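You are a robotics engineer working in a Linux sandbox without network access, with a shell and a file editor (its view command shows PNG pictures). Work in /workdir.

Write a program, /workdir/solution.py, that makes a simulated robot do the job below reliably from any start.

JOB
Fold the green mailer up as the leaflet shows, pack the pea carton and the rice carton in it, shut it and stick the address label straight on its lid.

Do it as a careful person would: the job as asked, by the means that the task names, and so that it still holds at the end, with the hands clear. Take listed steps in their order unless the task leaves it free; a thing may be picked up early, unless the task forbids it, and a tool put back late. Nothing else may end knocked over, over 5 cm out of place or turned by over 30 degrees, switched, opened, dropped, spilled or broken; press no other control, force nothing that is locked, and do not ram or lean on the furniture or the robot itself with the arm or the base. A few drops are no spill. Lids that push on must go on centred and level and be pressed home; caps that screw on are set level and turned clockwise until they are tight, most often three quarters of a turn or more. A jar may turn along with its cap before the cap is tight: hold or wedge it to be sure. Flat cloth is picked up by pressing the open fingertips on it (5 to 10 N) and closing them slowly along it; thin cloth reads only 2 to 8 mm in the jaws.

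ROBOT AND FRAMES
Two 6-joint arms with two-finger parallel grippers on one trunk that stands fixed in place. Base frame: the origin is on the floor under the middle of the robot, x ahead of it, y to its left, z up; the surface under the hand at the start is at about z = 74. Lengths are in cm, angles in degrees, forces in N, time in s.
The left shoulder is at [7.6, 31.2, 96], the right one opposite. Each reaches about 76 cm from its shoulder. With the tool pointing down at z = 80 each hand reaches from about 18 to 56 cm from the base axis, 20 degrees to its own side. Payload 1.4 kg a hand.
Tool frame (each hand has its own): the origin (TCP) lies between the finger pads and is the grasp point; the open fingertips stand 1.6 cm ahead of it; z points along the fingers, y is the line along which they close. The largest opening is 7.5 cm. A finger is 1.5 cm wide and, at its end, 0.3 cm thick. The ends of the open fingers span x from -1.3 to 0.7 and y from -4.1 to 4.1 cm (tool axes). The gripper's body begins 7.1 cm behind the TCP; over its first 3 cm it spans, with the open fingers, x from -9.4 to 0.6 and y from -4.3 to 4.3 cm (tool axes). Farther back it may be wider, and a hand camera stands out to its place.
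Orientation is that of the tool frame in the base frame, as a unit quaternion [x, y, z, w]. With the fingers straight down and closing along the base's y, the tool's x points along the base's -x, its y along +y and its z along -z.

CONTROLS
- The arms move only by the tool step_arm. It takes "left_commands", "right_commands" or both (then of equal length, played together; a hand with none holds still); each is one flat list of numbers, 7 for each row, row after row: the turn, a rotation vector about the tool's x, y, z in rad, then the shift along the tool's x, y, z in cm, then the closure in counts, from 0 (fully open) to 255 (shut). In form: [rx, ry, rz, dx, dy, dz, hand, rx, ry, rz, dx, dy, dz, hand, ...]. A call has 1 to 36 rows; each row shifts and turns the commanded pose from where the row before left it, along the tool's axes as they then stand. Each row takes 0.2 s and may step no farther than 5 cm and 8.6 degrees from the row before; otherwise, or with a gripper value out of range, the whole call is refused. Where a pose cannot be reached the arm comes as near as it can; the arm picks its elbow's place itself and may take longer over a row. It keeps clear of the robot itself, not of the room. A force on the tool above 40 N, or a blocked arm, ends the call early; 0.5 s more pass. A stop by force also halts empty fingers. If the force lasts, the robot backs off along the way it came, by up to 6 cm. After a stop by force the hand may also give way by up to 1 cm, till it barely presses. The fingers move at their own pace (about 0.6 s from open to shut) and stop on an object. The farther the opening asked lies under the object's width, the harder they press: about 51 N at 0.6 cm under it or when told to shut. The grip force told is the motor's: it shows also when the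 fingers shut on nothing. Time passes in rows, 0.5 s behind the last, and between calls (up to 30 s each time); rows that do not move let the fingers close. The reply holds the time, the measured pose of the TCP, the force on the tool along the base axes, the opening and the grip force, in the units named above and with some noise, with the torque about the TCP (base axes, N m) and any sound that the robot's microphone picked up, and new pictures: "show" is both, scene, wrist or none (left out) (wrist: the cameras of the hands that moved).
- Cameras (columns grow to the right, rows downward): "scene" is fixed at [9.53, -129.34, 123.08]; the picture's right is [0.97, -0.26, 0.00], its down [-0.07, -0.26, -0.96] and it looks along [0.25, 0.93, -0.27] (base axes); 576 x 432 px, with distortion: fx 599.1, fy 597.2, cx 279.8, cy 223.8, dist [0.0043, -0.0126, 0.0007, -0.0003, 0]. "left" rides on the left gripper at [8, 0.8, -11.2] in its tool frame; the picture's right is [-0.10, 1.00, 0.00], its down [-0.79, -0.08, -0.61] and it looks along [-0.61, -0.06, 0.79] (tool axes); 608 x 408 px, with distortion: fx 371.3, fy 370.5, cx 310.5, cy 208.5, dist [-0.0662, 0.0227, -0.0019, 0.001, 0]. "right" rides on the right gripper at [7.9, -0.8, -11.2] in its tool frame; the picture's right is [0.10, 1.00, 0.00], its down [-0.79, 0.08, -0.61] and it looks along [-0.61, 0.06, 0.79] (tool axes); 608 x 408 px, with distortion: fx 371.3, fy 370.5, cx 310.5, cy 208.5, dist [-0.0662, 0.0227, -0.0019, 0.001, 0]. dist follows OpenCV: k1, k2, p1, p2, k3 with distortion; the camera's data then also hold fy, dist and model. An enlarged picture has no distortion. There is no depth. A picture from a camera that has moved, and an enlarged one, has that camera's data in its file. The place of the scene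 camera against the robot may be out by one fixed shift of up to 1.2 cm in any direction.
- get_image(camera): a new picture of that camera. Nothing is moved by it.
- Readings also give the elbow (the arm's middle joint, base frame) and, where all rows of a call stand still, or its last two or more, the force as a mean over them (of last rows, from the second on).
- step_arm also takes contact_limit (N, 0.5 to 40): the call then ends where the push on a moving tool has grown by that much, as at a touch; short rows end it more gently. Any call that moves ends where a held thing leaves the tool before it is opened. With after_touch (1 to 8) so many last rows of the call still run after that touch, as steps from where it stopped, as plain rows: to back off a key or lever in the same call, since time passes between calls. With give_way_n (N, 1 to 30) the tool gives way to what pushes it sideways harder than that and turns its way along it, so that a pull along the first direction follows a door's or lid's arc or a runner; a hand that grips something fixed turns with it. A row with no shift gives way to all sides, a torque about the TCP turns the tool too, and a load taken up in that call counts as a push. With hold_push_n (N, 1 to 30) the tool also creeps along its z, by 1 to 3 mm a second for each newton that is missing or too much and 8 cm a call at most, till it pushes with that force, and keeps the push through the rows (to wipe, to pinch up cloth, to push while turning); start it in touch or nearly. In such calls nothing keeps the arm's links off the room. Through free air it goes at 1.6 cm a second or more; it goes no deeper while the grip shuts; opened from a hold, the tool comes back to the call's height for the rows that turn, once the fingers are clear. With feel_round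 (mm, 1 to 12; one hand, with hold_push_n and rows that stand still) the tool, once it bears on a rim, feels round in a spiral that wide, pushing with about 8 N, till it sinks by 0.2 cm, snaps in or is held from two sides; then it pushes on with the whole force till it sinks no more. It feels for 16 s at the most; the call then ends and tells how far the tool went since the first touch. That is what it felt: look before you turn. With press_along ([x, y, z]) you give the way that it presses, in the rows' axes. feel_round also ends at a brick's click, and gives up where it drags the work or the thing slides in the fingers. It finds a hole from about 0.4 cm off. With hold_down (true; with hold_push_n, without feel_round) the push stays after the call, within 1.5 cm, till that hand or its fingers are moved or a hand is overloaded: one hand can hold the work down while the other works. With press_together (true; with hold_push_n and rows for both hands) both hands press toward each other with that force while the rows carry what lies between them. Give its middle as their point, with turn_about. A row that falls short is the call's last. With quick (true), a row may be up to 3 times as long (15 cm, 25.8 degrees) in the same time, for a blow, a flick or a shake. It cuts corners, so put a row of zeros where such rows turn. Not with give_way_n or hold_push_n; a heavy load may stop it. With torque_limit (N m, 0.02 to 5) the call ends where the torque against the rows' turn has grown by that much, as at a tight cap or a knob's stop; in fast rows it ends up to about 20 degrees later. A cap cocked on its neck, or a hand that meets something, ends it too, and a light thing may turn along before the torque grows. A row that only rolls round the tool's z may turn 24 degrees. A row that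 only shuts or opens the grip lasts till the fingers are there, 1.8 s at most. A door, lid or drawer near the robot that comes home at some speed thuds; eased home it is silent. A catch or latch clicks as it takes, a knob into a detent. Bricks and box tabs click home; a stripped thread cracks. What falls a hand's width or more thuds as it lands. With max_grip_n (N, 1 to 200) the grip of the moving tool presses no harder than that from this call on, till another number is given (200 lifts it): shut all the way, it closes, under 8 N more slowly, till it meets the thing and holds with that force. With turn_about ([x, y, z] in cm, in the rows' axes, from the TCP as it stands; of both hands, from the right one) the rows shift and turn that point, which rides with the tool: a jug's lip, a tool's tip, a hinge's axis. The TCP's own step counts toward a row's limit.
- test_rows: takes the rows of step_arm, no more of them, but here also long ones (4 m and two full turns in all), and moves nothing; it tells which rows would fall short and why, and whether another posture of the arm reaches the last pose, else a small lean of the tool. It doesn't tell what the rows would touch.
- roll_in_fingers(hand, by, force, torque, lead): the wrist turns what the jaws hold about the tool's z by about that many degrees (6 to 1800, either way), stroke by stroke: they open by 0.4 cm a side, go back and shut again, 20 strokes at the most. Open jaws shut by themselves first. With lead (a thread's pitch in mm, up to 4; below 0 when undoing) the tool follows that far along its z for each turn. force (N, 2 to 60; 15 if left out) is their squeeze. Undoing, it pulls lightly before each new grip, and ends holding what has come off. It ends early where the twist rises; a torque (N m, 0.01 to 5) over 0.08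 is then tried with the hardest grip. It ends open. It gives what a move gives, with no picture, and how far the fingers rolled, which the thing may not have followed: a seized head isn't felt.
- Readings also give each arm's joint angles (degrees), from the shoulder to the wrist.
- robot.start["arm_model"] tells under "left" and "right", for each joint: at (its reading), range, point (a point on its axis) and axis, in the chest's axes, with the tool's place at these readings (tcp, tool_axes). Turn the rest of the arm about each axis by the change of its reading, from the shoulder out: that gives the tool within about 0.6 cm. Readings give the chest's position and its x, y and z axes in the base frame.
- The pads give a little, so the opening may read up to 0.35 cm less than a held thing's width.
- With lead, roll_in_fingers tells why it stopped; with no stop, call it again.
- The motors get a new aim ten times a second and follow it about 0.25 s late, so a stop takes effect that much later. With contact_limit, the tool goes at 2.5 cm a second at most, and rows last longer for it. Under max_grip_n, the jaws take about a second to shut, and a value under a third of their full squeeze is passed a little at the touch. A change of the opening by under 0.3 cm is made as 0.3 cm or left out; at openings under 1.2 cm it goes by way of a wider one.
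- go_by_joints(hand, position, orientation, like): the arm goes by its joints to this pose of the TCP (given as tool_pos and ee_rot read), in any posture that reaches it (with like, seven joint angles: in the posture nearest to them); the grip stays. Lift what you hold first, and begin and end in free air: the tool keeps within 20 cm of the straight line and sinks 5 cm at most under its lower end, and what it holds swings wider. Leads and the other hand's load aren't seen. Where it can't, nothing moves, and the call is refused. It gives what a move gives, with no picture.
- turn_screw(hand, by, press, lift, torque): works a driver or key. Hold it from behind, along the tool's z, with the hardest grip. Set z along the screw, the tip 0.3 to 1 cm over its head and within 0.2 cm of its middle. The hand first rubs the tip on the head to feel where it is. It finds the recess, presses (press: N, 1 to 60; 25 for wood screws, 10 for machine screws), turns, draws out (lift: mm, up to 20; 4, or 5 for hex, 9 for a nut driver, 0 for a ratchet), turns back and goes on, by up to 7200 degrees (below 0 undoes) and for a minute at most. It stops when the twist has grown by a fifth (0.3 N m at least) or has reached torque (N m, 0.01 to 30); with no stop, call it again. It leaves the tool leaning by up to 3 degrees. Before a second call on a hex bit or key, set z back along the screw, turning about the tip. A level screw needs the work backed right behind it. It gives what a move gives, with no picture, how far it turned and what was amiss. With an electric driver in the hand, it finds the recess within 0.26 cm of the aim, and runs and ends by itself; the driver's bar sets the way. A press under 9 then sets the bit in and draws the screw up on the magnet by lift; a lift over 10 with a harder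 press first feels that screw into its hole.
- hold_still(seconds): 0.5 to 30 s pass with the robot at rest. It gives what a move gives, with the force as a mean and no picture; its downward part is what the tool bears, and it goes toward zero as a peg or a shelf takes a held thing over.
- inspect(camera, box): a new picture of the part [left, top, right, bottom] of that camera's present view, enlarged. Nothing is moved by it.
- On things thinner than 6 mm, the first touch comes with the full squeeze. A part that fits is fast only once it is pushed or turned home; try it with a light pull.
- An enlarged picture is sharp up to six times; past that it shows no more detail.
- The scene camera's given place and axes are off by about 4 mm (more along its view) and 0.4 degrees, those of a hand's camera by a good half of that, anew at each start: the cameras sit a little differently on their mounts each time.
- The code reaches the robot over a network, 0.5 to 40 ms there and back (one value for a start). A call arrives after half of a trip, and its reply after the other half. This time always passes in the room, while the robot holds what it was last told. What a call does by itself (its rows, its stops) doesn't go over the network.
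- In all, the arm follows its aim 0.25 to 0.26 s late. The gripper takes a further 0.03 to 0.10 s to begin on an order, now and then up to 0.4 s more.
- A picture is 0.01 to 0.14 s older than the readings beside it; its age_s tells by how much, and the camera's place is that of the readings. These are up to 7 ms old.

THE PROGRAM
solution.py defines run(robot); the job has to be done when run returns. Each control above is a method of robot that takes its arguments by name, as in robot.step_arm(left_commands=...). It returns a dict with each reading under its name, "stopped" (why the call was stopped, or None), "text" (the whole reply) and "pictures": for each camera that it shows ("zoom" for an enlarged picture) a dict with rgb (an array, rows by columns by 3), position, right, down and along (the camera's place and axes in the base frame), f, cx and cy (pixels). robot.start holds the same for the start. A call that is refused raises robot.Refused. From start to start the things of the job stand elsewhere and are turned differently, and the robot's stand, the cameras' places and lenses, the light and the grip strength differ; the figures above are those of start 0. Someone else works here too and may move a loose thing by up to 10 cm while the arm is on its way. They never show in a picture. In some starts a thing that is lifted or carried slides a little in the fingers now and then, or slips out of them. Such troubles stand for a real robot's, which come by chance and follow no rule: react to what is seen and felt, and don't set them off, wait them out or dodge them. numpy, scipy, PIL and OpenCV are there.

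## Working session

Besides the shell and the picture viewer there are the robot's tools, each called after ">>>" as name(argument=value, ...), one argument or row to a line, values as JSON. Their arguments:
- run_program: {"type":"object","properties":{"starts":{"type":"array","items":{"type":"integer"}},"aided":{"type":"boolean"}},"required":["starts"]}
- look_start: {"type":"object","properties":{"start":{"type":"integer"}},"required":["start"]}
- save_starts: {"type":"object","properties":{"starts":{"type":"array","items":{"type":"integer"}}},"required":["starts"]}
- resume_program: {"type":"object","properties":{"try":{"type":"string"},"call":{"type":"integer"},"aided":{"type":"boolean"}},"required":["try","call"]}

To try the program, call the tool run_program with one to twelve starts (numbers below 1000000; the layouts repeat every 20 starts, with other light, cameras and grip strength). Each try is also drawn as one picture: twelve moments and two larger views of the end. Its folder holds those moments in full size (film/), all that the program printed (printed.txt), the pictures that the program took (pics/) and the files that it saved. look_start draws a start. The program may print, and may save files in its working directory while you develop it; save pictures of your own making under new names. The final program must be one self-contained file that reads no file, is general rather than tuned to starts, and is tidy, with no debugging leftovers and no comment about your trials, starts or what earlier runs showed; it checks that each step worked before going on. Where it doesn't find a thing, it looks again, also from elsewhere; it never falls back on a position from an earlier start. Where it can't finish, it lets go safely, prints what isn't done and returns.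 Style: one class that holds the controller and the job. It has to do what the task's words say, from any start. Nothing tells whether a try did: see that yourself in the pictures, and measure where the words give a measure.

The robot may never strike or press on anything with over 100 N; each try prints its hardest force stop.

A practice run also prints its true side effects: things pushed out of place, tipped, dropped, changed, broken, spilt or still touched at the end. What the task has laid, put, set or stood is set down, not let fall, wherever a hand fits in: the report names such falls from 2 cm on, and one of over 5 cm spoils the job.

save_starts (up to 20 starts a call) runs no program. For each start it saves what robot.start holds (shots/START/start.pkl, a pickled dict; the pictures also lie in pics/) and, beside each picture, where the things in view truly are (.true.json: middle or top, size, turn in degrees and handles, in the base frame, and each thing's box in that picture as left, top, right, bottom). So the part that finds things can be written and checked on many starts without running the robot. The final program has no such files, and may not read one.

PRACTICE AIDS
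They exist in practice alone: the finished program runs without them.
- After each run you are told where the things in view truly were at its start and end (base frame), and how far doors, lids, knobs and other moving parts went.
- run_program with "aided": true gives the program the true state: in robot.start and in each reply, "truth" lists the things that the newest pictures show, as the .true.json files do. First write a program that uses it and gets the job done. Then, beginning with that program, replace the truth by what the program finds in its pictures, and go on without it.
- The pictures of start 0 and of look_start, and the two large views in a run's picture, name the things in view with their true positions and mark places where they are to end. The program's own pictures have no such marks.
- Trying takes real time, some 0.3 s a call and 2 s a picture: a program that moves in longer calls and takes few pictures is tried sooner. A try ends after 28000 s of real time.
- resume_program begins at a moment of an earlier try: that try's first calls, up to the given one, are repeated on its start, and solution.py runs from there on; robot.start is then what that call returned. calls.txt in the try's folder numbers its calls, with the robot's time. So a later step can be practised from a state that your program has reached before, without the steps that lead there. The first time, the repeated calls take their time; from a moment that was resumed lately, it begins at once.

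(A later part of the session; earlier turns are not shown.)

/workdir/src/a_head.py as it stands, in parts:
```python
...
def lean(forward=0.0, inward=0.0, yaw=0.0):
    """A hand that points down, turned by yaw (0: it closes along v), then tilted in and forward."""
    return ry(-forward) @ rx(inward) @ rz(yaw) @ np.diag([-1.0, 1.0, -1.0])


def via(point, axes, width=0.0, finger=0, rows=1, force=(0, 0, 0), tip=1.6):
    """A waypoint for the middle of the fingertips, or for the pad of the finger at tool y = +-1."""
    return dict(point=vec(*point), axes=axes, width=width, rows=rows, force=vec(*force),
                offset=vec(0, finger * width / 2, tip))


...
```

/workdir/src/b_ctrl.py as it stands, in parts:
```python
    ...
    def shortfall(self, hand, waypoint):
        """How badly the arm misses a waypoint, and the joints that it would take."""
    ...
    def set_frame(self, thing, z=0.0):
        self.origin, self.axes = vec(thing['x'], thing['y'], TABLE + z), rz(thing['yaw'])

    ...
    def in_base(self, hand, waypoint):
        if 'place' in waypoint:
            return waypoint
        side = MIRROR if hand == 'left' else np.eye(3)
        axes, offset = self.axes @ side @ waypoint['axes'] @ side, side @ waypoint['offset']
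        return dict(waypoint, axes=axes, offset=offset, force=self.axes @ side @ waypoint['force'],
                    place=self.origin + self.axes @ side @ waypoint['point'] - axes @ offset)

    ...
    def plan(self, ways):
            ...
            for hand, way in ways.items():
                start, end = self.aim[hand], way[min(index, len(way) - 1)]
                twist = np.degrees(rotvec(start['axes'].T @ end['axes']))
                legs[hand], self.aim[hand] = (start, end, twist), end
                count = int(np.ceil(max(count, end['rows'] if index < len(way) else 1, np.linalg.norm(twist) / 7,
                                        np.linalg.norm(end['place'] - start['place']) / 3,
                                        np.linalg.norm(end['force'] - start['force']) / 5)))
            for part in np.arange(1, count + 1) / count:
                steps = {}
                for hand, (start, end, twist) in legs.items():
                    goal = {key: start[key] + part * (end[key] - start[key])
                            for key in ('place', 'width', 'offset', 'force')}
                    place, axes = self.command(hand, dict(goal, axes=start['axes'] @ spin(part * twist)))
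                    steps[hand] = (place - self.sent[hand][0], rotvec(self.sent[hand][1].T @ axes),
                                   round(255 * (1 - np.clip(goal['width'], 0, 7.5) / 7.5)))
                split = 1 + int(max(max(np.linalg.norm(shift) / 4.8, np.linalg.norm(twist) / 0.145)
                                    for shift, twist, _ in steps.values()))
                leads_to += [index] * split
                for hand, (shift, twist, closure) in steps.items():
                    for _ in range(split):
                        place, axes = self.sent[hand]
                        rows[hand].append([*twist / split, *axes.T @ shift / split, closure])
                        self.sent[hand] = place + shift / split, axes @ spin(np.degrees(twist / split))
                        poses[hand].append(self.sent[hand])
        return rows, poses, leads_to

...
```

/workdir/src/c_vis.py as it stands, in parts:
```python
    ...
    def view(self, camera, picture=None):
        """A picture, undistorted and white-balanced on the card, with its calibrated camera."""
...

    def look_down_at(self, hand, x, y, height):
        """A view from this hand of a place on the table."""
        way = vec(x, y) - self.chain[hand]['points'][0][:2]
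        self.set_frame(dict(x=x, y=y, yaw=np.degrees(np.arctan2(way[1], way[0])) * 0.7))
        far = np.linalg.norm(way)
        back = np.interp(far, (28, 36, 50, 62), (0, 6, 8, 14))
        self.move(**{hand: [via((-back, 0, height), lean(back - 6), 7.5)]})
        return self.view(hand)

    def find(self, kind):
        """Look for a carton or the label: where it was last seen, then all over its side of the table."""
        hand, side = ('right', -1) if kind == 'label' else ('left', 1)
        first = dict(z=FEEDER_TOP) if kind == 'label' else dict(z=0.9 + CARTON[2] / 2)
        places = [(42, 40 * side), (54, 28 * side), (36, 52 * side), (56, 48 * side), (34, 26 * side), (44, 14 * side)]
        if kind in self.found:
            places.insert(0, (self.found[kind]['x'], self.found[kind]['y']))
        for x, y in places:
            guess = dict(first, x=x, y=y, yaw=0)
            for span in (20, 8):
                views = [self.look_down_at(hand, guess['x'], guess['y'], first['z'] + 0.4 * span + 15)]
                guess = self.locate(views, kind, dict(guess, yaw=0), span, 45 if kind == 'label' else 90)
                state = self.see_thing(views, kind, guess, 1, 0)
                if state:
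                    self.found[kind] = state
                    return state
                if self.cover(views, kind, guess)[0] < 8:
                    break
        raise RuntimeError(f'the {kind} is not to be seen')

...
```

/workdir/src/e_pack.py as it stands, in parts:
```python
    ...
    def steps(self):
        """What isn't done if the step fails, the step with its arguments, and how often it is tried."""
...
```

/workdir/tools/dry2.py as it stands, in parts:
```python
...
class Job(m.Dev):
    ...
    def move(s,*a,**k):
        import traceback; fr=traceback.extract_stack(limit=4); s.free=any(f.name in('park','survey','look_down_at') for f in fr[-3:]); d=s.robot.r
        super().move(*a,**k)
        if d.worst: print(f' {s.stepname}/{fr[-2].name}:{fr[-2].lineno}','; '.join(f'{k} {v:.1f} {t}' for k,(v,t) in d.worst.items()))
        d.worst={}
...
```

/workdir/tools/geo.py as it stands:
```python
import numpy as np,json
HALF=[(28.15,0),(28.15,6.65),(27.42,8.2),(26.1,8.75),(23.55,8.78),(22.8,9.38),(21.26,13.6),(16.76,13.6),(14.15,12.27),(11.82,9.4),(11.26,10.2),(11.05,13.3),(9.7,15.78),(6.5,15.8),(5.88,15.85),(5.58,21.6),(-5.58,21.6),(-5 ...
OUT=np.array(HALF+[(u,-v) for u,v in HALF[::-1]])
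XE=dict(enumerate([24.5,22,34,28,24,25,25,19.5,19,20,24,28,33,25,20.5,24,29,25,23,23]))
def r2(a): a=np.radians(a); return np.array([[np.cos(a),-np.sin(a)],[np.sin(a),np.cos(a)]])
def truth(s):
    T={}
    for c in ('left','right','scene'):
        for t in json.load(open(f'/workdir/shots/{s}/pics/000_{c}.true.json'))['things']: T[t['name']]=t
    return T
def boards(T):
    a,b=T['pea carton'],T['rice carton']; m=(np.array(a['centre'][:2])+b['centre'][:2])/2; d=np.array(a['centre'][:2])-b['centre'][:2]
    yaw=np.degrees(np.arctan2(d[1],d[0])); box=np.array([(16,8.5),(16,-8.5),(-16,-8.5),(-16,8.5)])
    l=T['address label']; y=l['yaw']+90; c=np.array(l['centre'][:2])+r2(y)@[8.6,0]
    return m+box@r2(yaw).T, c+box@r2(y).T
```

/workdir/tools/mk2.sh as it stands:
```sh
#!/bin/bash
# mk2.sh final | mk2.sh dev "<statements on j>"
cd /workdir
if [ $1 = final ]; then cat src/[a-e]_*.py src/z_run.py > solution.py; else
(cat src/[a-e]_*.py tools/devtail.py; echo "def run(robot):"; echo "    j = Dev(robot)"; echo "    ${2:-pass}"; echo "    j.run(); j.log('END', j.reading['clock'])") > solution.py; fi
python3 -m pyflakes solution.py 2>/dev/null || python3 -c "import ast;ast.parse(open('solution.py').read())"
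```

```bash
cd /workdir; cat src/e_pack.py src/z_run.py; cat tools/devtail.py
```

```text
    # ------------------------------------------------------------------ packing

    def carton_grip(self, carton):
        """Set the frame under a carton, facing the way that the left hand takes it best; give the hand's axes."""
        choices = []
        for yaw in (carton['yaw'], carton['yaw'] + 180):
            self.set_frame(dict(carton, yaw=yaw), carton['z'] - CARTON[2] / 2)
            for roll in (0, 4, -4, 8, -8, 12, -12, 16, -16):
                axes = rx(roll) @ lean(30)
                misses = [self.shortfall('left', via(point, axes, tip=0)) for point in ((-1, 0, 2), (-2, 0, 10))]
                choices.append((30 * misses[0][0] + 8 * misses[1][0] + abs(roll) + 2 * abs(misses[0][1][5]), yaw, roll))
        _, yaw, roll = min(choices)
        self.set_frame(dict(carton, yaw=yaw), carton['z'] - CARTON[2] / 2)
        return rx(roll) @ lean(30)

    def pick_carton(self, kind):
        """Take a carton across its width and lift it; give its state as it lay, or None."""
        carton = self.find(kind)
        axes = self.carton_grip(carton)
        self.move([via((-3, 0, 15), axes, 7.5, tip=0), via((-1.5, 0, 7), axes, 7.5, rows=4, tip=0)])
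        seen = self.see_thing([self.view('left')], kind, carton, 3, 15)
        if not seen or np.hypot(seen['x'] - carton['x'], seen['y'] - carton['y']) > 2.5:
            self.move([via((-3, 0, 15), axes, 7.5, tip=0)])
            return None
        heading = np.degrees(np.arctan2(self.axes[1, 0], self.axes[0, 0]))
        self.set_frame(dict(seen, yaw=heading + (seen['yaw'] - heading + 90) % 180 - 90), seen['z'] - CARTON[2] / 2)
        self.move([via((-1, 0, 5.5), axes, 7.5, tip=0), via((-1, 0, 2), axes, 7.5, rows=4, tip=0)])
        self.move([via((-1, 0, 2), axes, rows=6, tip=0)], grip=25)
        if abs(self.width() - CARTON[1]) > 0.6:
            self.move([via((-1, 0, 2), axes, 7.5, rows=4, tip=0), via((-3, 0, 15), axes, 7.5, tip=0)], grip=200)
            return None
        self.carrying = kind
        self.move([via((-1, 0, 5), axes, rows=3, tip=0), via((-2, 0, 10.5), axes, tip=0)])
        return seen

    def carton_in_hand(self, kind):
        """How far along the fingers' plane the carried carton lies from where it was taken: shift and pitch."""
        middle = self.origin + self.axes @ MIRROR @ (self.tip() + (1, 0, -0.6))
        guess = dict(x=middle[0], y=middle[1], z=middle[2] - TABLE, yaw=self.mailer['yaw'])
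        state, doubt, agreeing = self.fit([self.view(camera) for camera in SLOT], kind, guess,
                                          dict(x=1, y=0.4, z=0.8, yaw=3, pitch=10, roll=5))
        if agreeing < 25 or doubt['pitch'] > 3 or doubt['x'] > 0.4:
            return np.zeros(3), 0.0
        shift = self.axes.T @ (vec(state['x'], state['y'], TABLE + state['z']) - middle)
        return np.clip(shift, -2, 2) * (1, 0, 1), np.clip(state['pitch'], -15, 15)

    def is_packed(self, kind):
        """Whether the carton's top shows inside the mailer."""
        patch = np.array([[(u, v, 3.1) for u in np.arange(-3, 3.1)] for v in np.arange(-8, 8.1, 0.5)])
        for hand in HANDS:
            view = self.view(hand)
            coloured = self.sample(self.colours(view, kind)[1], self.project(view, patch @ self.axes.T + self.origin))
            if (coloured > 0).sum() > 30:
                return True
        return False

    def pack(self, kind, v, attempt):
        self.use('left')
        if attempt and self.is_packed(kind):
            return True
        self.move([via((-3, -26, 19), lean(10, 0, 30), 7.5)], [ASIDE])
        if self.pick_carton(kind):
            self.set_frame(self.mailer)
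            self.move([via((-2.5, -16, 11.5), lean(30), force=(0, 0, 1), tip=0),
                       via((-1.2, v, 10.5), lean(30), rows=3, force=(0, 0, 1), tip=0)])
            if abs(self.width() - CARTON[1]) < 0.6:
                shift, pitch = self.carton_in_hand(kind)
                axes, offset = lean(30 + pitch), ry(-pitch) @ (vec(-1, 0, 0.6) - shift)

                def over(u, z, width=0.0, rows=3, force=0.0):
                    return via(vec(u, v, z) + offset, axes, width, rows=rows, force=(0, 0, force), tip=0)

                self.move([over(0, 7.7, force=1), over(0, 2.6, rows=5, force=1), over(0.4, 1.7, force=-2),
                           over(0.4, 1.7, rows=2, force=-2)])
                self.carrying = None
                self.move([over(0.4, 1.8, 6.5, 4), over(-0.5, 8.5, 6.5)], grip=200)
        self.carrying = None
        self.move(self.rise(self.work, 17, width=7.5), grip=200)
        self.look()
        return self.is_packed(kind)

    # ------------------------------------------------------------------ shutting

    @staticmethod
    def on_lid(opening, along, ahead, v):
        """A point so far along the lid and so far before its inside, with the lid open by an angle."""
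        return vec(6.15 - along * cosd(opening) - ahead * sind(opening), v,
                   5.5 + along * sind(opening) - ahead * cosd(opening))

    def crease_wings(self, attempt):
        """Pinch both wings of the upright lid and turn them forward."""
        def wing(angle, width=0.0, back=0.0, rows=2, down=0.0):
            axes = rz(-angle) @ lean(0, 48, 90)
            point = self.on_lid(90, 7, 2 * sind(angle), -9.3 - 2 * cosd(angle)) - back * axes[:, 2]
            return via(point, axes, width, rows=rows, force=(0, 0, -down))

        start = max(0.0, min(self.mailer.get(hand + ' wing', 0) for hand in HANDS))
        self.both([wing(start, 5, 9), wing(start, 5, 4), wing(start, 5, rows=3), wing(start, rows=4), wing(start)])
        self.both([wing(angle, down=2) for angle in np.linspace(start, 70, 5)[1:]])
        for first, second in (HANDS, HANDS[::-1]):
            self.move(**{first: [wing(85, down=2), wing(102, down=2), wing(102, down=2, rows=10), wing(85), wing(68)],
                         second: [wing(68, down=2)]})
        self.both([wing(60), wing(60, 4, rows=3), wing(60, 4, 6)])
        wings = {hand + ' wing': 54 for hand in HANDS}
        self.look(dict.fromkeys(wings, (0, 80)), **wings)
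        return all(self.mailer[name] > 30 for name in wings)

    def hold_carton(self, work):
        """The other hand holds the packed box down by a carton while the working hand starts on its way."""
        holding = lean(18, 24, 80)
        self.move(work, [via((-5, -15, 16), holding), via((-3, -6.2, 13), holding)])
        self.press(self.other, (-2, -3.4, 3.1), holding, 14, 5)

    def fold_wing(self, hand, attempt):
        """Squeeze a wing nearly flat against the lid, so that it springs back to square."""
        self.use(hand)

        def wing(angle, gap, force=0.0, radius=(2.6, 2.0, 3.0)[attempt % 3], out=0.0, rows=3):
            ahead = radius * sind(angle) - 0.15 * cosd(angle)
            point = self.on_lid(90, 7.2, ahead, -9.3 - radius * cosd(angle) - 0.15 * sind(angle) - out)
            return via(point, lean(0, 60, 90), ahead + 0.15 + gap, 1, rows, (0, force * sind(angle), 0))

        self.hold_carton([via((0, -24, 17), lean(5, 45, 90), 4)])
        self.move([wing(48, 1.3, out=8, rows=2), wing(48, 1.6, out=1.7, rows=2), wing(55, 1.6, rows=2),
                   wing(75, 1.5, 3.5), wing(95, 1.3, 6.5), wing(115, 0.8, 7), wing(135, 0.3, 7, 2.9),
                   wing(150, 0, 6, 3.2), wing(160, 0, 6, 3.2)], grip=20)
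        squeezed = 0.7 < self.width() < 2.4
        self.wait(2)
        self.move([wing(140, 0.3, 3, 3.2), wing(115, 0.7, 2, 3.2), wing(95, 1.9, 0, 3.2),
                   wing(90, 1.9, 0, 3.2, 2.5, 2), wing(90, 1.9, 0, 3.2, 6, 2)], grip=200)
        self.move(other=self.rise(self.other))
        self.look({hand + ' wing': (40, 110)}, **{hand + ' wing': 90 if squeezed else 55})
        return squeezed

    def crease_flap(self, attempt):
        """Pinch the tuck flap from the side and fold it forward, leaning the lid back meanwhile."""
        self.use('right' if self.mailer['y'] < -4 else 'left')

        def flap(angle, opening=90.0, width=0.0, out=0.0, rows=2, inward=0.0, back=0.0):
            point = self.on_lid(opening, 12 + 2.8 * cosd(angle), 2.8 * sind(angle), -6.2 - out)
            force = inward * vec(cosd(opening), 0, -sind(opening)) + back * vec(sind(opening), 0, cosd(opening))
            return via(point, ry(opening - angle - 90) @ lean(0, 50, 90), width, rows=rows, force=force)

        start = max(0.0, self.mailer.get('flap', 0))
        self.hold_carton([via((2, -22, 21), lean(0, 45, 90), 5)])
        self.move([flap(start, width=5, out=10), flap(start, width=5, out=4), flap(start, width=5, rows=3),
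                   flap(start, rows=4), flap(start)])
        pinched = self.width() > 0.1
        if pinched:
            self.move([flap(start + part * (108 - start), 90 + 30 * part, inward=2, back=5 * min(1, 0.3 + 2 * part))
                       for part in np.linspace(0.15, 1, 6)])
            self.wait(3)
            self.move([flap(88, 108, back=1.5), flap(68, 94), flap(54, 86)])
            start = 54
        self.move([flap(start, 88, 3, rows=4), flap(start, 88, 3, 6)])
        self.move(other=self.rise(self.other))
        self.look({'flap': (0, 80), 'lid': (-20, 20)}, flap=start)
        return pinched

    def shut_lid(self, attempt):
        """Astride the lid's ridge, bend the flap under and carry the lid down; the other hand presses it home."""
        def ridge(opening, angle, forward, width, inward=0.0, down=0.0, above=0.0):
            point = self.on_lid(opening, 12 + 3.3 * cosd(angle) + 0.15 * sind(angle) + above,
                                3.3 * sind(angle) - 0.15 * cosd(angle), -2)
            force = inward * vec(cosd(opening), 0, -sind(opening)) - down * vec(sind(opening), 0, cosd(opening))
            return via(point, lean(forward, 36, 90), width, 1, 3, force)

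        self.move([via((0, -14, 25), lean(5, 40, 90), 4), ridge(90, 55, 0, 4, above=3.5), ridge(90, 55, 0, 4),
                   ridge(90, 75, 0, 4, 3), ridge(87, 90, 0, 4, 5)], [ASIDE])
        self.move([ridge(*step) for step in (
            (78, 96, 0, 4, 5.5, 1.5), (66, 102, 0, 3.9, 5.5, 2.3), (56, 110, 2, 3.7, 5, 2.3), (46, 118, 11, 3.45, 4, 2.3),
            (36, 120, 20, 3.45, 3, 2.3), (26, 120, 30, 3.45, 2.5, 2.3), (19, 120, 35, 3.45, 2, 2.3),
            (14, 118, 36, 3.5, 2, 2.5))])
        pressing = lean(5, 36, 90)
        self.move(other=[via((-2, -13, 14), pressing), via((-2.5, -6.3, 10), pressing),
                         via((-2.5, -6.3, 7.6), pressing, rows=4, force=(0, 0, -2))])
        self.move(self.rise(self.work, 12, 3.5, 4.2) + [ASIDE])
        self.move(other=[via((-2.8, -6.3, LID_TOP), pressing, rows=rows, force=(0, 0, -15)) for rows in (6, 4)])
        self.move(other=self.rise(self.other))
        self.look({'lid': (0, 90), 'flap': (40, 100)}, lid=90, flap=90)
        return self.mailer['lid'] > 85

    # ------------------------------------------------------------------ label

    def peel_label(self):
        """Pinch the label's loose end and twist it off the feeder; give where its origin lies in the tool."""
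        label = self.find('label')
        self.set_frame(label, label['z'])
        forward = next((angle for angle in (45, 40, 35, 30) if all(
            self.shortfall('right', via(point, lean(angle, 27, -90)))[0] < 0.6
            for point in ((-3.5, 0, -2), (-2.5, 0, 5)))), 25)
        axes, back = lean(forward, 27, -90), vec(-sind(forward), 0, cosd(forward))
        low = -1.4 * cosd(forward) / sind(forward)
        width = min((1.4 - low) / sind(forward), 7.5)
        self.move([via((-6, 0, 10), axes, width, -1), via((-5.5, 0, 2), axes, width, -1, 4)])
        seen = self.see_thing([self.view('right')], 'label', label, 3, 15)
        if not seen or np.hypot(seen['x'] - label['x'], seen['y'] - label['y']) > 2:
            self.move([via((-6, 0, 10), axes, width, -1)])
            return None
        self.set_frame(seen, seen['z'])
        self.move([via((-5, 0, low), axes, width, -1, 2), via((-1.95, 0, low), axes, width, -1, 3),
                   via((-1.75, 0, 1), axes, width - 1, -1, 4), via(1.4 * back, axes, 0.6, rows=5),
                   via(1.2 * back, axes, 0.6, rows=2, force=-back)])
        point = self.tip()
        self.move([via(point, axes, 0.6, rows=2), via(point, axes, rows=6)])
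        point, (tcp, tool) = self.tip(), self.pose('right')
        for twist in (-19, 19, -26, 26):
            self.move([via(point, axes @ rz(twist), rows=5), via(point, axes, rows=4),
                       via(point + (0, 0, 1.8), axes, rows=4)])
            if self.tip()[2] - point[2] > 1.2:
                self.move([via(point + (-1, 0, 7), axes)])
                return tool.T @ (self.origin - tcp)
            self.move([via(point, axes, rows=3)])
        self.move([via(point, axes, 2, rows=4), via(point + 5 * back, axes, 2, rows=3), via((-6, 0, 10), axes, 2)])
        return None

    def label_in_hand(self, origin):
        """The state of the carried label, or None if it isn't there."""
        views, (tcp, tool) = [self.view(camera) for camera in SLOT], self.pose('right')
        x, y, z = tcp + tool @ origin - (0, 0, TABLE)
        state = max((dict(x=x, y=y, z=z, yaw=self.mailer['yaw'], pitch=pitch) for pitch in range(-20, 61, 10)),
                    key=lambda tried: self.cover(views, 'label', tried) @ (1, -0.3))
        state = self.fit(views, 'label', state, dict(x=0.8, y=0.8, z=0.6, yaw=8, pitch=12, roll=6, bend=10))[0]
        coloured, missing = self.cover(views, 'label', state)
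        return state if coloured > 40 and missing < coloured else None

    def stick_label(self, attempt):
        """Lay the label on the lid, far edge first, and press it on with the other hand."""
        self.use('right')
        self.move([via((-3, -26, 19), lean(10, 0, 20), 7.5)], [ASIDE])
        origin = self.peel_label()
        self.set_frame(self.mailer)
        if origin is None:
            return False
        axes, hinge = lean(38, 27, -90), vec(-1.4, -2, LID_TOP)
        self.move([via(hinge + (-1, -10, 10), axes), via(hinge + (0, 0, 8), axes, rows=4)])
        label = self.label_in_hand(origin)
        if label is None:
            self.move([ASIDE])
            return False
        straighten = rx(-np.clip(label['roll'], -8, 8)) @ rz(self.mailer['yaw'] - label['yaw'])
        grip = straighten @ (self.tip() - self.local('right', vec(label['x'], label['y'], TABLE + label['z'])))
        axes = straighten @ axes

        def laid(angle, above=0.0, force=0.0):
            point = hinge + grip + vec(6.15 * (1 - cosd(angle)), 0, 6.15 * sind(angle) + above)
            return via(point, axes, rows=3, force=(0, 0, -force))

        pitch = max(label['pitch'], 0)
        self.move([laid(pitch, 1.5)] + [laid(angle, 0.1) for angle in np.linspace(pitch, 0, 4)] + [laid(0, force=1)])
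        pressing = lean(0, 42, 90)
        self.move(other=[via((3, -10, 15), pressing)])
        self.press(self.other, (2.6, 0, LID_TOP), pressing, 10, 5)
        point = self.tip()
        self.move([via(point, axes, 1, rows=4), via(point + 4.5 * vec(-sind(38), 0, cosd(38)), axes, 1, rows=5),
                   via((-9, -10, 15), axes, 1), via((-6, -24, 18), lean(15, 16, -10), 7.5), ASIDE])
        self.move(other=self.rise(self.other, 8))
        pressing = lean(8, 25, 90)
        for u, v in ((3.9, -1.8), (3.9, 5.8), (0.3, 2), (-3.2, 5.4), (-3.2, 2), (-3.2, -1.4)):
            self.move(other=[via((u, v, LID_TOP + 2), pressing), via((u, v, LID_TOP), pressing, rows=2),
                             via((u, v, LID_TOP), pressing, rows=4, force=(0, 0, -9)),
                             via((u, v, LID_TOP), pressing, rows=2, force=(0, 0, -9)),
                             via((u, v, LID_TOP), pressing, rows=2), via((u, v, LID_TOP + 2), pressing)])
        self.move(other=self.rise(self.other))
        self.look({'lid': (60, 90)})
        x, y, _ = self.origin + self.axes @ hinge
        stuck = self.see_thing([self.view(hand) for hand in HANDS], 'label',
                               dict(x=x, y=y, z=LID_TOP, yaw=self.mailer['yaw']), 3, 15)
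        if not stuck or abs(stuck['yaw'] - self.mailer['yaw']) > 10:
            print('The label may not lie straight on the lid.')
        return True

    # ------------------------------------------------------------------ the job

    def steps(self):
        """What isn't done if the step fails, the step with its arguments, and how often it is tried."""
        return [('the blank does not lie ready', self.place_blank, (), 5),
                ('the front wall is not raised', self.raise_front, (), 3),
                ('the front wall does not stand', self.fold_front, (), 3),
                ('the back wall does not stand', self.fold_back, (), 3),
                ('the right ears are not folded in', self.fold_ears, ('right',), 3),
                ('the left ears are not folded in', self.fold_ears, ('left',), 3),
                ('the right side is not locked', self.fold_side, ('right',), 4),
                ('the left side is not locked', self.fold_side, ('left',), 4),
                ('the pea carton is not packed', self.pack, ('pea', 3.9), 5),
                ('the rice carton is not packed', self.pack, ('rice', -3.9), 5),
                ('the lid wings are not creased', self.crease_wings, (), 3),
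                ('the right lid wing is not folded', self.fold_wing, ('right',), 3),
                ('the left lid wing is not folded', self.fold_wing, ('left',), 3),
                ('the tuck flap is not folded', self.crease_flap, (), 3),
                ('the lid is not shut', self.shut_lid, (), 3),
                ('the label is not stuck on', self.stick_label, (), 4)]

    def succeeds(self, step, arguments, attempt):
        """Try a step once; after a stop, get clear and see where the mailer is."""
        try:
            return step(*arguments, attempt)
        except (RuntimeError, self.robot.Refused):
            self.retreat()
            self.look()
            return False

    def run(self):
        undone = 'the things of the job are not found'
        try:
            self.survey()
            for undone, step, arguments, tries in self.steps():
                if not any(self.succeeds(step, arguments, attempt) for attempt in range(tries)):
                    raise RuntimeError('the step failed each time')
        except (RuntimeError, self.robot.Refused) as reason:
            self.retreat()
            print(f'Not finished: {undone} ({reason}); the steps after that are not done.')


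def run(robot):
    MailerJob(robot).run()
import pickle, time, traceback
np.set_printoptions(precision=2, suppress=True, linewidth=200)
SHORT = {'front wall': 'front', 'back wall': 'back', 'tuck flap': 'flap', 'outer wall': 'wall', 'wall top': 'top', 'inner wall': 'inner', 'lid wing': 'wing'}
def abbr(n): return {'front': 'fw', 'back': 'bw', 'lid': 'lid', 'flap': 'tf'}.get(n) or ''.join(w[0] for w in n.replace('wing', 'G').split())
class Spy:
    def __init__(s, robot): s.r = robot; s.start = robot.start; s.Refused = robot.Refused; s.n = 0; s.T = {}; s.fresh = set(); s.take(robot.start); s.pic = None
    def take(s, r):
        for t in r.get('truth') or []: s.T[t['name']] = t; s.fresh.add(t['name'])
    def __getattr__(s, name):
        def call(**k):
            r = getattr(s.r, name)(**k); s.n += 1
            if name in ('get_image', 'inspect'): s.take(r); s.pic = list(r['pictures'].values())[0]
            else: s.fresh = set()
            return r
        return call
class Dev(MailerJob):
    SNAP = set()
    def __init__(s, robot):
        s.snaps = []; s.logf = open('log.txt', 'w'); s.nrec = 0; s.depth = 0; s.stepname = 'survey'; s.last_views = []; s.t0 = time.time(); s.rec = open('rec.pkl', 'wb')
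        spy = Spy(robot)
        if 'left_tool_pos' not in robot.start or 'pictures' not in robot.start or 'scene' not in robot.start['pictures']:
            r = spy.hold_still(seconds=0.5); p = spy.get_image(camera='scene'); spy.start = dict(robot.start, **{k: v for k, v in r.items() if k not in ('pictures', 'arm_model')}); spy.start['pictures'] = p['pictures']
        super().__init__(spy)
    def log(s, *a): print(f'[{s.robot.n}]', *a, file=s.logf, flush=True)
    def truth(s):
        T = s.robot.T; o = {}
        if 'green mailer' not in T: return None
        m = T['green mailer']; o = dict(x=m['centre'][0], y=m['centre'][1], yaw=(m['yaw'] + 270) % 360 - 180, tilt=m.get('tilt', 0))
        for n, t in T.items():
            if 'now' in t and n.startswith('green mailer '):
                k = n[13:]
                for a, b in SHORT.items(): k = k.replace(a, b)
                o[k] = t['now']; o[k + '?'] = n not in s.robot.fresh
        return o
    def angles(s):
        t = s.truth()
        return ' '.join(f"{abbr(k)}={t[k]:.0f}{'?' * t[k + '?']}" for k in PANELS if k in t and abs(t[k]) > 2.5) + f" | {t['x']} {t['y']} {t['yaw']:.0f}" if t else ''
    def view(s, camera, picture=None):
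        v = super().view(camera, picture); p = picture or s.robot.pic; v['rgb'] = p['rgb']
        v['rec'] = dict(camera=camera, pic={k: x for k, x in p.items() if k != 'rgb'}, jpg=cv2.imencode('.jpg', p['rgb'][..., ::-1], [1, 96])[1], reading={k: x for k, x in s.reading.items() if k.startswith(('left_', 'right_'))}, force={h: s.aim[h]['force'] for h in HANDS})
        return v
    def record(s, what, views, **k):
        pickle.dump(dict(what=what, step=s.stepname, n=s.robot.n, views=[v['rec'] for v in views], T=dict(s.robot.T), truth=s.truth(), cal=s.calibration, cov=s.covariance, gain=dict(s.gain), **k), s.rec); s.rec.flush()
    def see_mailer(s, views, angles, *a, **k):
        before = dict(s.mailer); s.record('mailer', views, angles=angles, a=a, k=k, before=before); ok = super().see_mailer(views, angles, *a, **k); t = s.truth(); m = s.mailer
        e = f"err {m['x'] - t['x']:.2f} {m['y'] - t['y']:.2f} {m['yaw'] - t['yaw']:.1f}" if t else f"at {m['x']:.1f} {m['y']:.1f} {m['yaw']:.1f}"
        s.log('LOOK', ok, e, ' '.join(f"{abbr(n)}={m.get(n, 0):.0f}~{s.doubt.get(n, 0):.0f}" for n in angles), '|| true', s.angles())
        if not k.get('learn'): s.shot(views[-1]['rgb'], s.stepname)
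        return ok
    def see_thing(s, views, kind, guess, *a):
        r = super().see_thing(views, kind, guess, *a); s.record('thing', views, kind=kind, guess=guess, a=a); s.thing(kind, r); return r
    def thing(s, kind, r):
        t = s.robot.T.get({'label': 'address label'}.get(kind, kind + ' carton'))
        if r and t:
            c = vec(r['x'], r['y'], TABLE + r['z']) + (kind == 'label') * (rz(r['yaw']) @ ry(r.get('pitch', 0)) @ vec(1.55, 0, 0))
            s.log('THING', kind, 'err', c - t['centre'], round((r['yaw'] - t['yaw'] - 90 * (kind == 'label') + 90) % 180 - 90, 1), 'true', t['centre'], t['yaw'], t.get('tilt'), {k: round(r[k], 1) for k in ('pitch', 'roll', 'bend') if k in r})
        else: s.log('THING', kind, r and {k: round(float(x), 1) for k, x in r.items()}, t and t['centre'])
    def fit(s, views, kind, state, free, learn=False):
        r = super().fit(views, kind, state, free, learn)
        if 'pitch' in free: s.record('held', views, kind=kind, guess=state, free=free); s.thing(kind, r[0]); s.log('  doubt', {k: round(x, 2) for k, x in r[1].items()}, r[2]); s.shot(views[0 if kind == 'label' else 1]['rgb'], 'held')
        return r
    def find_table_edge(s, views): x = super().find_table_edge(views); s.record('edge', views); s.log('EDGE', x); return x
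    def move(s, work=(), other=(), **k):
        try: super().move(work, other, **k)
        finally:
            hs = [h for h in HANDS if k.get(h) or (work and h == s.work) or (other and h == s.other)]; fr = traceback.extract_stack(limit=3); tag = fr[-2].name if fr[-2].name not in ('both', 'press') else fr[-3].name + '.' + fr[-2].name
            def one(h):
                want = s.local(h, s.aim[h]['place'] + s.aim[h]['axes'] @ s.aim[h]['offset']); F = s.local(h, s.origin + s.reading[h + '_wrist_force'])
                return f"{h[0].upper()}{np.round(s.tip(h), 1)} d{np.round(s.tip(h) - want, 1)} F{np.round(F).astype(int)} w{s.width(h):.2f} a{np.degrees(np.linalg.norm(rotvec(s.pose(h)[1] @ s.aim[h]['axes'].T))):.0f}"
            extra = [l[:110] for l in s.reading['text'].split('\n') if any(w in l for w in ('reach', 'short', 'heard', 'stopped', 'thud'))]
            s.log(' ', tag, *[one(h) for h in hs], *extra)
            if tag in s.SNAP: s.snap(tag)
    def snap(s, tag, size=20, camera='scene'):
        if camera == 'scene': s.zoom(s.origin + s.axes @ vec(0, 0, 5), size)
        else: s.robot.get_image(camera=camera)
        s.shot(s.robot.pic['rgb'], tag); s.log('SNAP', tag, s.angles())
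    def shot(s, im, tag):
        im = cv2.resize(im, (384, 280), interpolation=cv2.INTER_AREA); im = (255 * (im / 255.) ** 0.75).astype('u1'); cv2.putText(im, f'{s.robot.n} {tag}', (5, 18), 0, 0.6, (255, 255, 0), 2)
        s.snaps.append(im); k = (len(s.snaps) - 1) // 20; ims = s.snaps[20 * k:]; ims = ims + [im * 0] * (-len(ims) % 5)
        cv2.imwrite(f'sheet{k}.jpg', np.vstack([np.hstack(ims[i:i + 5]) for i in range(0, len(ims), 5)])[..., ::-1])
    def state(s): return dict(calibration=s.calibration.round(3).tolist(), spread=s.covariance.round(5).tolist(), gain={k: v.round(3).tolist() for k, v in s.gain.items()}, mailer={k: round(float(v), 2) for k, v in s.mailer.items()}, found={n: {k: round(float(v), 2) for k, v in f.items()} for n, f in s.found.items()}, edge=s.edge, work=s.work)
    def restore(s, d):
        s.calibration = vec(*d['calibration']); s.covariance = np.array(d['spread']) + 1e-4 * np.eye(len(SPREAD)); s.gain = {k: vec(*v) for k, v in d['gain'].items()}; s.mailer = d['mailer']; s.found = d['found']; s.edge = d['edge']; s.use(d['work']); s.set_frame(s.mailer)
        for h in HANDS: s.restart(h)
        s.resync()
    def succeeds(s, step, arguments, attempt):
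        s.stepname = step.__name__ + ''.join(' ' + str(a)[0] for a in arguments[:1]); k = [(b, c) for a, b, c, d in MailerJob.steps(s)].index((step, arguments))
        if attempt == 0 and k == 0: s.log('CAL', s.calibration, '\n sd', np.sqrt(np.diag(s.covariance)))
        pickle.dump(dict(n=s.robot.n, k=k, attempt=attempt, state=s.state()), open(f'state{k}_{attempt}.pkl', 'wb')); s.log('STEP', k, s.stepname, attempt, 't', s.reading['clock'], 'real', round(time.time() - s.t0))
        try: ok = step(*arguments, attempt)
        except (RuntimeError, s.robot.Refused) as e:
            s.log('RAISED', str(e)[:200]); s.snap('raised'); ok = False; s.retreat(); s.look()
        s.log('DONE' if ok else 'FAILED', s.stepname, s.angles())
        if not ok: print('FAILED', s.stepname, attempt, s.robot.n)
        return ok
    FIRST, LAST, TRIES = 0, 99, 9
    def steps(s): return [(a, b, c, min(d, s.TRIES + 2 * (b == s.place_blank))) for a, b, c, d in super().steps()[s.FIRST:s.LAST + 1]]
```

```bash
cd /workdir; python3 - <<'E'
import re
p='src/c_vis.py'; s=open(p).read()
a=s.index('    def look_down_at'); b=s.index('    def find(self, kind)')
s=s[:a]+'''    def look_down_at(self, hand, x, y):
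        """A view from this hand of a place on the table, from the side that the arm reaches best."""
        choices = []
        for yaw in range(-90, 91, 30):
            self.set_frame(dict(x=x, y=y, yaw=yaw))
            for back in (7, 14):
                point = self.in_base(hand, via((-back, 0, 21), lean(back - 7), 7.5))
                choices.append((self.shortfall(hand, point)[0] + 0.01 * abs(yaw) + 0.1 * back, point))
        self.move(**{hand: [min(choices, key=lambda choice: choice[0])[1]]})
        return self.view(hand)

'''+s[b:]
s=s.replace("self.look_down_at(hand, guess['x'], guess['y'], first['z'] + 0.4 * span + 15)","self.look_down_at(hand, guess['x'], guess['y'])")
s=s.replace("places = [(42, 40 * side), (54, 28 * side), (36, 52 * side), (56, 48 * side), (34, 26 * side), (44, 14 * side)]","places = [(x, side * y) for x, y in ((39, 41), (54, 30), (34, 54), (56, 50), (31, 28), (44, 14))]")
open(p,'w').write(s)
p='src/b_ctrl.py'; s=open(p).read()
s=s.replace('''                steps = {}
''','''                steps, before = {}, dict(self.last)
''')
s=s.replace('''                split = 1 + int(max(max(np.linalg.norm(shift) / 4.8, np.linalg.norm(twist) / 0.145)
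                                    for shift, twist, _ in steps.values()))
''','''                split = 1 + int(max(max(np.linalg.norm(shift) / 4.8, np.linalg.norm(twist) / 0.145,
                                        np.abs(self.last[hand] - before[hand]).max() / 0.2)
                                    for hand, (shift, twist, _) in steps.items()))
''')
open(p,'w').write(s)
E
cat tools/dry2.py | head -60; tools/mk2.sh dev "j.TRIES=2"; for l in 14 11; do python3 tools/dry2.py $l 2>&1 | tail -15; done
```

```text
"""dry2.py layout [first last]: offline run of src/ with a kinematic robot and crude pictures"""
import sys,pickle,glob,types,os,time; sys.path.insert(0,'/workdir/tools')
import numpy as np, cv2
from body import *
from geo import truth,XE
from scipy.spatial import cKDTree
from blank import clouds
m=types.ModuleType('sol'); exec(''.join(open(f).read() for f in sorted(glob.glob('/workdir/src/[a-e]_*.py')))+open('/workdir/tools/devtail.py').read(),m.__dict__)
OLD={'front':'fw','back':'bw','lid':'lid','flap':'tf',**{f'{s} {a}':s[0]+b for s in ('left','right') for a,b in (('front ear','fe'),('back ear','be'),('wall','ow'),('top','wt'),('inner','iw'),('wing','lw'))}}
class Dry:
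    class Refused(Exception): pass
    def __init__(s,k):
        s.start=pickle.load(open(f'/workdir/shots/{k}/start.pkl','rb')); s.start.pop('truth',0); T=truth(k); s.xe=XE[k]; s.worst={}; s.t=0
        f=lambda t,d:dict(x=t['centre'][0],y=t['centre'][1],z=t['centre'][2]-74,yaw=t['yaw']+d)
        s.box=dict(f(T['green mailer'],90),z=0.15); s.th={'pea':f(T['pea carton'],0),'rice':f(T['rice carton'],0),'label':f(T['address label'],90)}; l=s.th['label']; l['x']-=1.55*m.cosd(l['yaw']); l['y']-=1.55*m.sind(l['yaw'])
        s.A={h:Arm(s.start,h) for h in ('left','right')}; s.q={h:a.q0 for h,a in s.A.items()}; s.w={h:7.5 for h in s.A}; s.held=None
        s.c={h:(np.array(s.start[h+'_tool_pos']),Rot.from_quat(s.start[h+'_ee_rot']).as_matrix()) for h in s.A}; s.c0=dict(s.c); s.real=dict(s.c); s.rq=dict(s.q)
        s.fing={h:cv2.morphologyEx((s.start['pictures'][h]['rgb'].astype(int)@[1,0,-1]<22).astype('u1')&(s.start['pictures'][h]['rgb'].astype(int)@[-1,1,0]<9)&(s.start['pictures'][h]['rgb'].max(-1)<115)&(np.arange(408)[:,None]>150),cv2.MORPH_OPEN,np.ones((5,5),'u1'))>0 for h in s.A}
    def reply(s):
        r=dict(s.start,text='heard: click',stopped=None,clock=s.t)
        for h in s.A:
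            c=s.real[h]; r[h+'_tool_pos']=c[0]; r[h+'_ee_rot']=Rot.from_matrix(c[1]).as_quat(); r[h+'_width']=5.4 if s.held and s.held[0]!='label' and h=='left' else max(s.w[h],0.26); r[h+'_joint angles']=np.insert(np.degrees(s.rq[h]),2,0)
        return r
    def render(s,p,h=None):
        j=s.job; K=np.array([[p['f'],0,p['cx']],[0,p['f'],p['cy']],[0,0,1]]); H,W=p['rgb'].shape[:2]; v=dict(lens=K,place=np.array(p['position']),pivot=np.array(p['position']),axes=np.array([p['right'],p['down'],p['along']]).T,light=np.zeros((H,W)))
        im=np.zeros((H,W,3),'u1')+np.array([150,140,125],'u1'); im[j.silhouette(v,[(np.eye(3),np.array([x,y,74]),m.face(m.rectangle(0,10,0,10))) for x in s.xe+np.arange(0,70,10) for y in range(-70,70,10) if ([x,y,74]-v['place'])@v['axes'][:,2]>12])>0]=(160,128,95)
        b=s.box if j.stepname=='survey' or j.stepname=='place_blank' and j.mailer['x']!=j.work_place()[0] and not getattr(s,'dragged',0) else j.mailer
        if b is j.mailer: s.dragged=1; s.box.update(getattr(s,'pos',None) or {k:b[k] for k in ('x','y','yaw')}); s.pos={k:s.box[k] for k in ('x','y','yaw')}
        im[j.silhouette(v,j.faces('mailer',dict(b,**getattr(s,'pos',{}))))>0]=(79,117,89)
        for k,c in (('pea',(205,195,170)),('rice',(200,165,60)),('label',(230,230,230))): im[j.silhouette(v,j.faces(k,s.th[k]))>0]=c
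        if h and s.w[h]>7: im[s.fing[h]]=60
        return dict({k:x for k,x in p.items() if k not in('dist','fy')},rgb=im)
    def get_image(s,camera):
        p=dict(s.start['pictures'][camera])
        if camera!='scene':
            (p0,R0),(p1,R1)=s.c0[camera],s.real[camera]; Q=R1@R0.T; p.update(position=p1+Q@(p['position']-p0),**{k:Q@p[k] for k in ('right','down','along')})
        return dict(pictures={camera:s.render(p,camera if camera!='scene' else None)})
    def inspect(s,camera,box):
        p=dict(s.start['pictures']['scene']); k=576/(box[2]-box[0]); p.update(f=p['f']*k,cx=(p['cx']-box[0])*k,cy=(p['cy']-box[1])*k); return dict(pictures={'zoom':s.render(p)})
    def hold_still(s,seconds): s.t+=seconds; return s.reply()
    def go_by_joints(s,hand,position,orientation,like): s.c[hand]=(np.array(position),Rot.from_quat(orientation).as_matrix()); s.t+=1; return s.reply()
    def note(s,key,v,lim,txt):
        if v<lim and v<s.worst.get(key,(1e9,))[0]: s.worst[key]=(v,txt)
    def step_arm(s,left_commands=None,right_commands=None,**k):
        rows={h:np.reshape(v,(-1,7)) for h,v in (('left',left_commands),('right',right_commands)) if v}; n=len(next(iter(rows.values()))); s.t+=0.2*n+0.5; j=s.job
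        for i in range(n):
            for h,v in rows.items():
                assert np.linalg.norm(v[i,3:6])<=5 and np.linalg.norm(v[i,:3])<=0.15 and 0<=v[i,6]<=255
                p,R=s.c[h]; s.c[h]=(p+R@v[i,3:6],R@Rot.from_rotvec(v[i,:3]).as_matrix()); s.w[h]=7.5*(1-v[i,6]/255); q=s.q[h]
                s.q[h],e,mm=s.A[h].ik(*s.c[h],q); s.note(h+' ik',-e,-0.15,f'r{i}'); s.note(h+' joint',mm.min(),1.2,f'j{mm.argmin()+1} r{i}'); d=np.degrees(abs(s.q[h]-q)); s.note(h+' speed',-d.max(),-17,f'j{d.argmax()+1} r{i}')
            if i%2 and i<n-1: continue
            S={h:spheres(s.A[h],s.q[h],s.w[h],h) for h in s.A}
            g=gap(*[{k:v for k,v in S[h].items() if k in('wrist','m5','m4','fore')} for h in S]); s.note('arms',g[0],3,g[1]+f' r{i}')
            for h in rows: g=boxgap(S[h],np.array([5,0,82.5]),np.eye(3),np.array([12,45,2.5]),('upper','fore')); s.note(h+' platform',g[0],1.2,g[1]+f' r{i}')
        for h in rows: s.rq[h]=j.joints[h]-j.zeros(h); s.real[h]=j.forward(h,s.rq[h])[:2]
        if s.held and s.w[s.held[1]]>0.5: s.held=None
        for k,t in s.th.items():
            h='right' if k=='label' else 'left'; p,R=s.real[h]; o=np.array([t['x'],t['y'],74+t['z']]); Q=m.rz(t['yaw'])@m.ry(t.get('pitch',0))@m.rx(t.get('roll',0))
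            if s.held and s.held[0]==k:
                o=p+R@s.held[2]; t['yaw'],t['pitch'],t['roll']=Rot.from_matrix(R@s.held[3]).as_euler('ZYX',degrees=True); t.update(x=o[0],y=o[1],z=o[2]-74)
 raise_front/lift_front_edge:859 arms 2.7 fore-m5 r11
 raise_front/lift_front_edge:859 arms 2.1 fore-m5 r4
 raise_front/lift_front_edge:862 arms 2.2 fore-m5 r0
 fold_side r/square_walls:1085 touch 1.2 body-body
 stick_label/stick_label:1373 right turn -4.2 deg
 stick_label/stick_label:1387 right turn -8.3 deg
 stick_label/stick_label:1392 right turn -10.3 deg
t 618 at 38.4 4.8
 raise_front/lift_front_edge:859 arms 1.7 m5-fore r11
 raise_front/lift_front_edge:859 left turn -8.1 deg; arms 1.7 m5-fore r0
 raise_front/lift_front_edge:862 left turn -4.0 deg; arms 1.2 m5-fore r2
 fold_back/fold_back:968 left turn -3.4 deg
 fold_back/fold_back:972 left turn -5.5 deg
 fold_ears r/hold_base:1001 right turn -4.2 deg
 fold_ears r/fold_ears:1023 right turn -5.3 deg
 fold_side r/square_walls:1085 touch 1.2 body-body
 pack p/pack:1215 left turn -3.5 deg
 fold_wing r/hold_carton:1248 right turn -3.6 deg
 fold_wing r/fold_wing:1261 right turn -3.4 deg
 crease_flap/hold_carton:1248 right turn -4.0 deg
 crease_flap/crease_flap:1283 right turn -3.0 deg
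 stick_label/stick_label:1397 left turn -4.4 deg
t 613 at 42.5 -11.3
```

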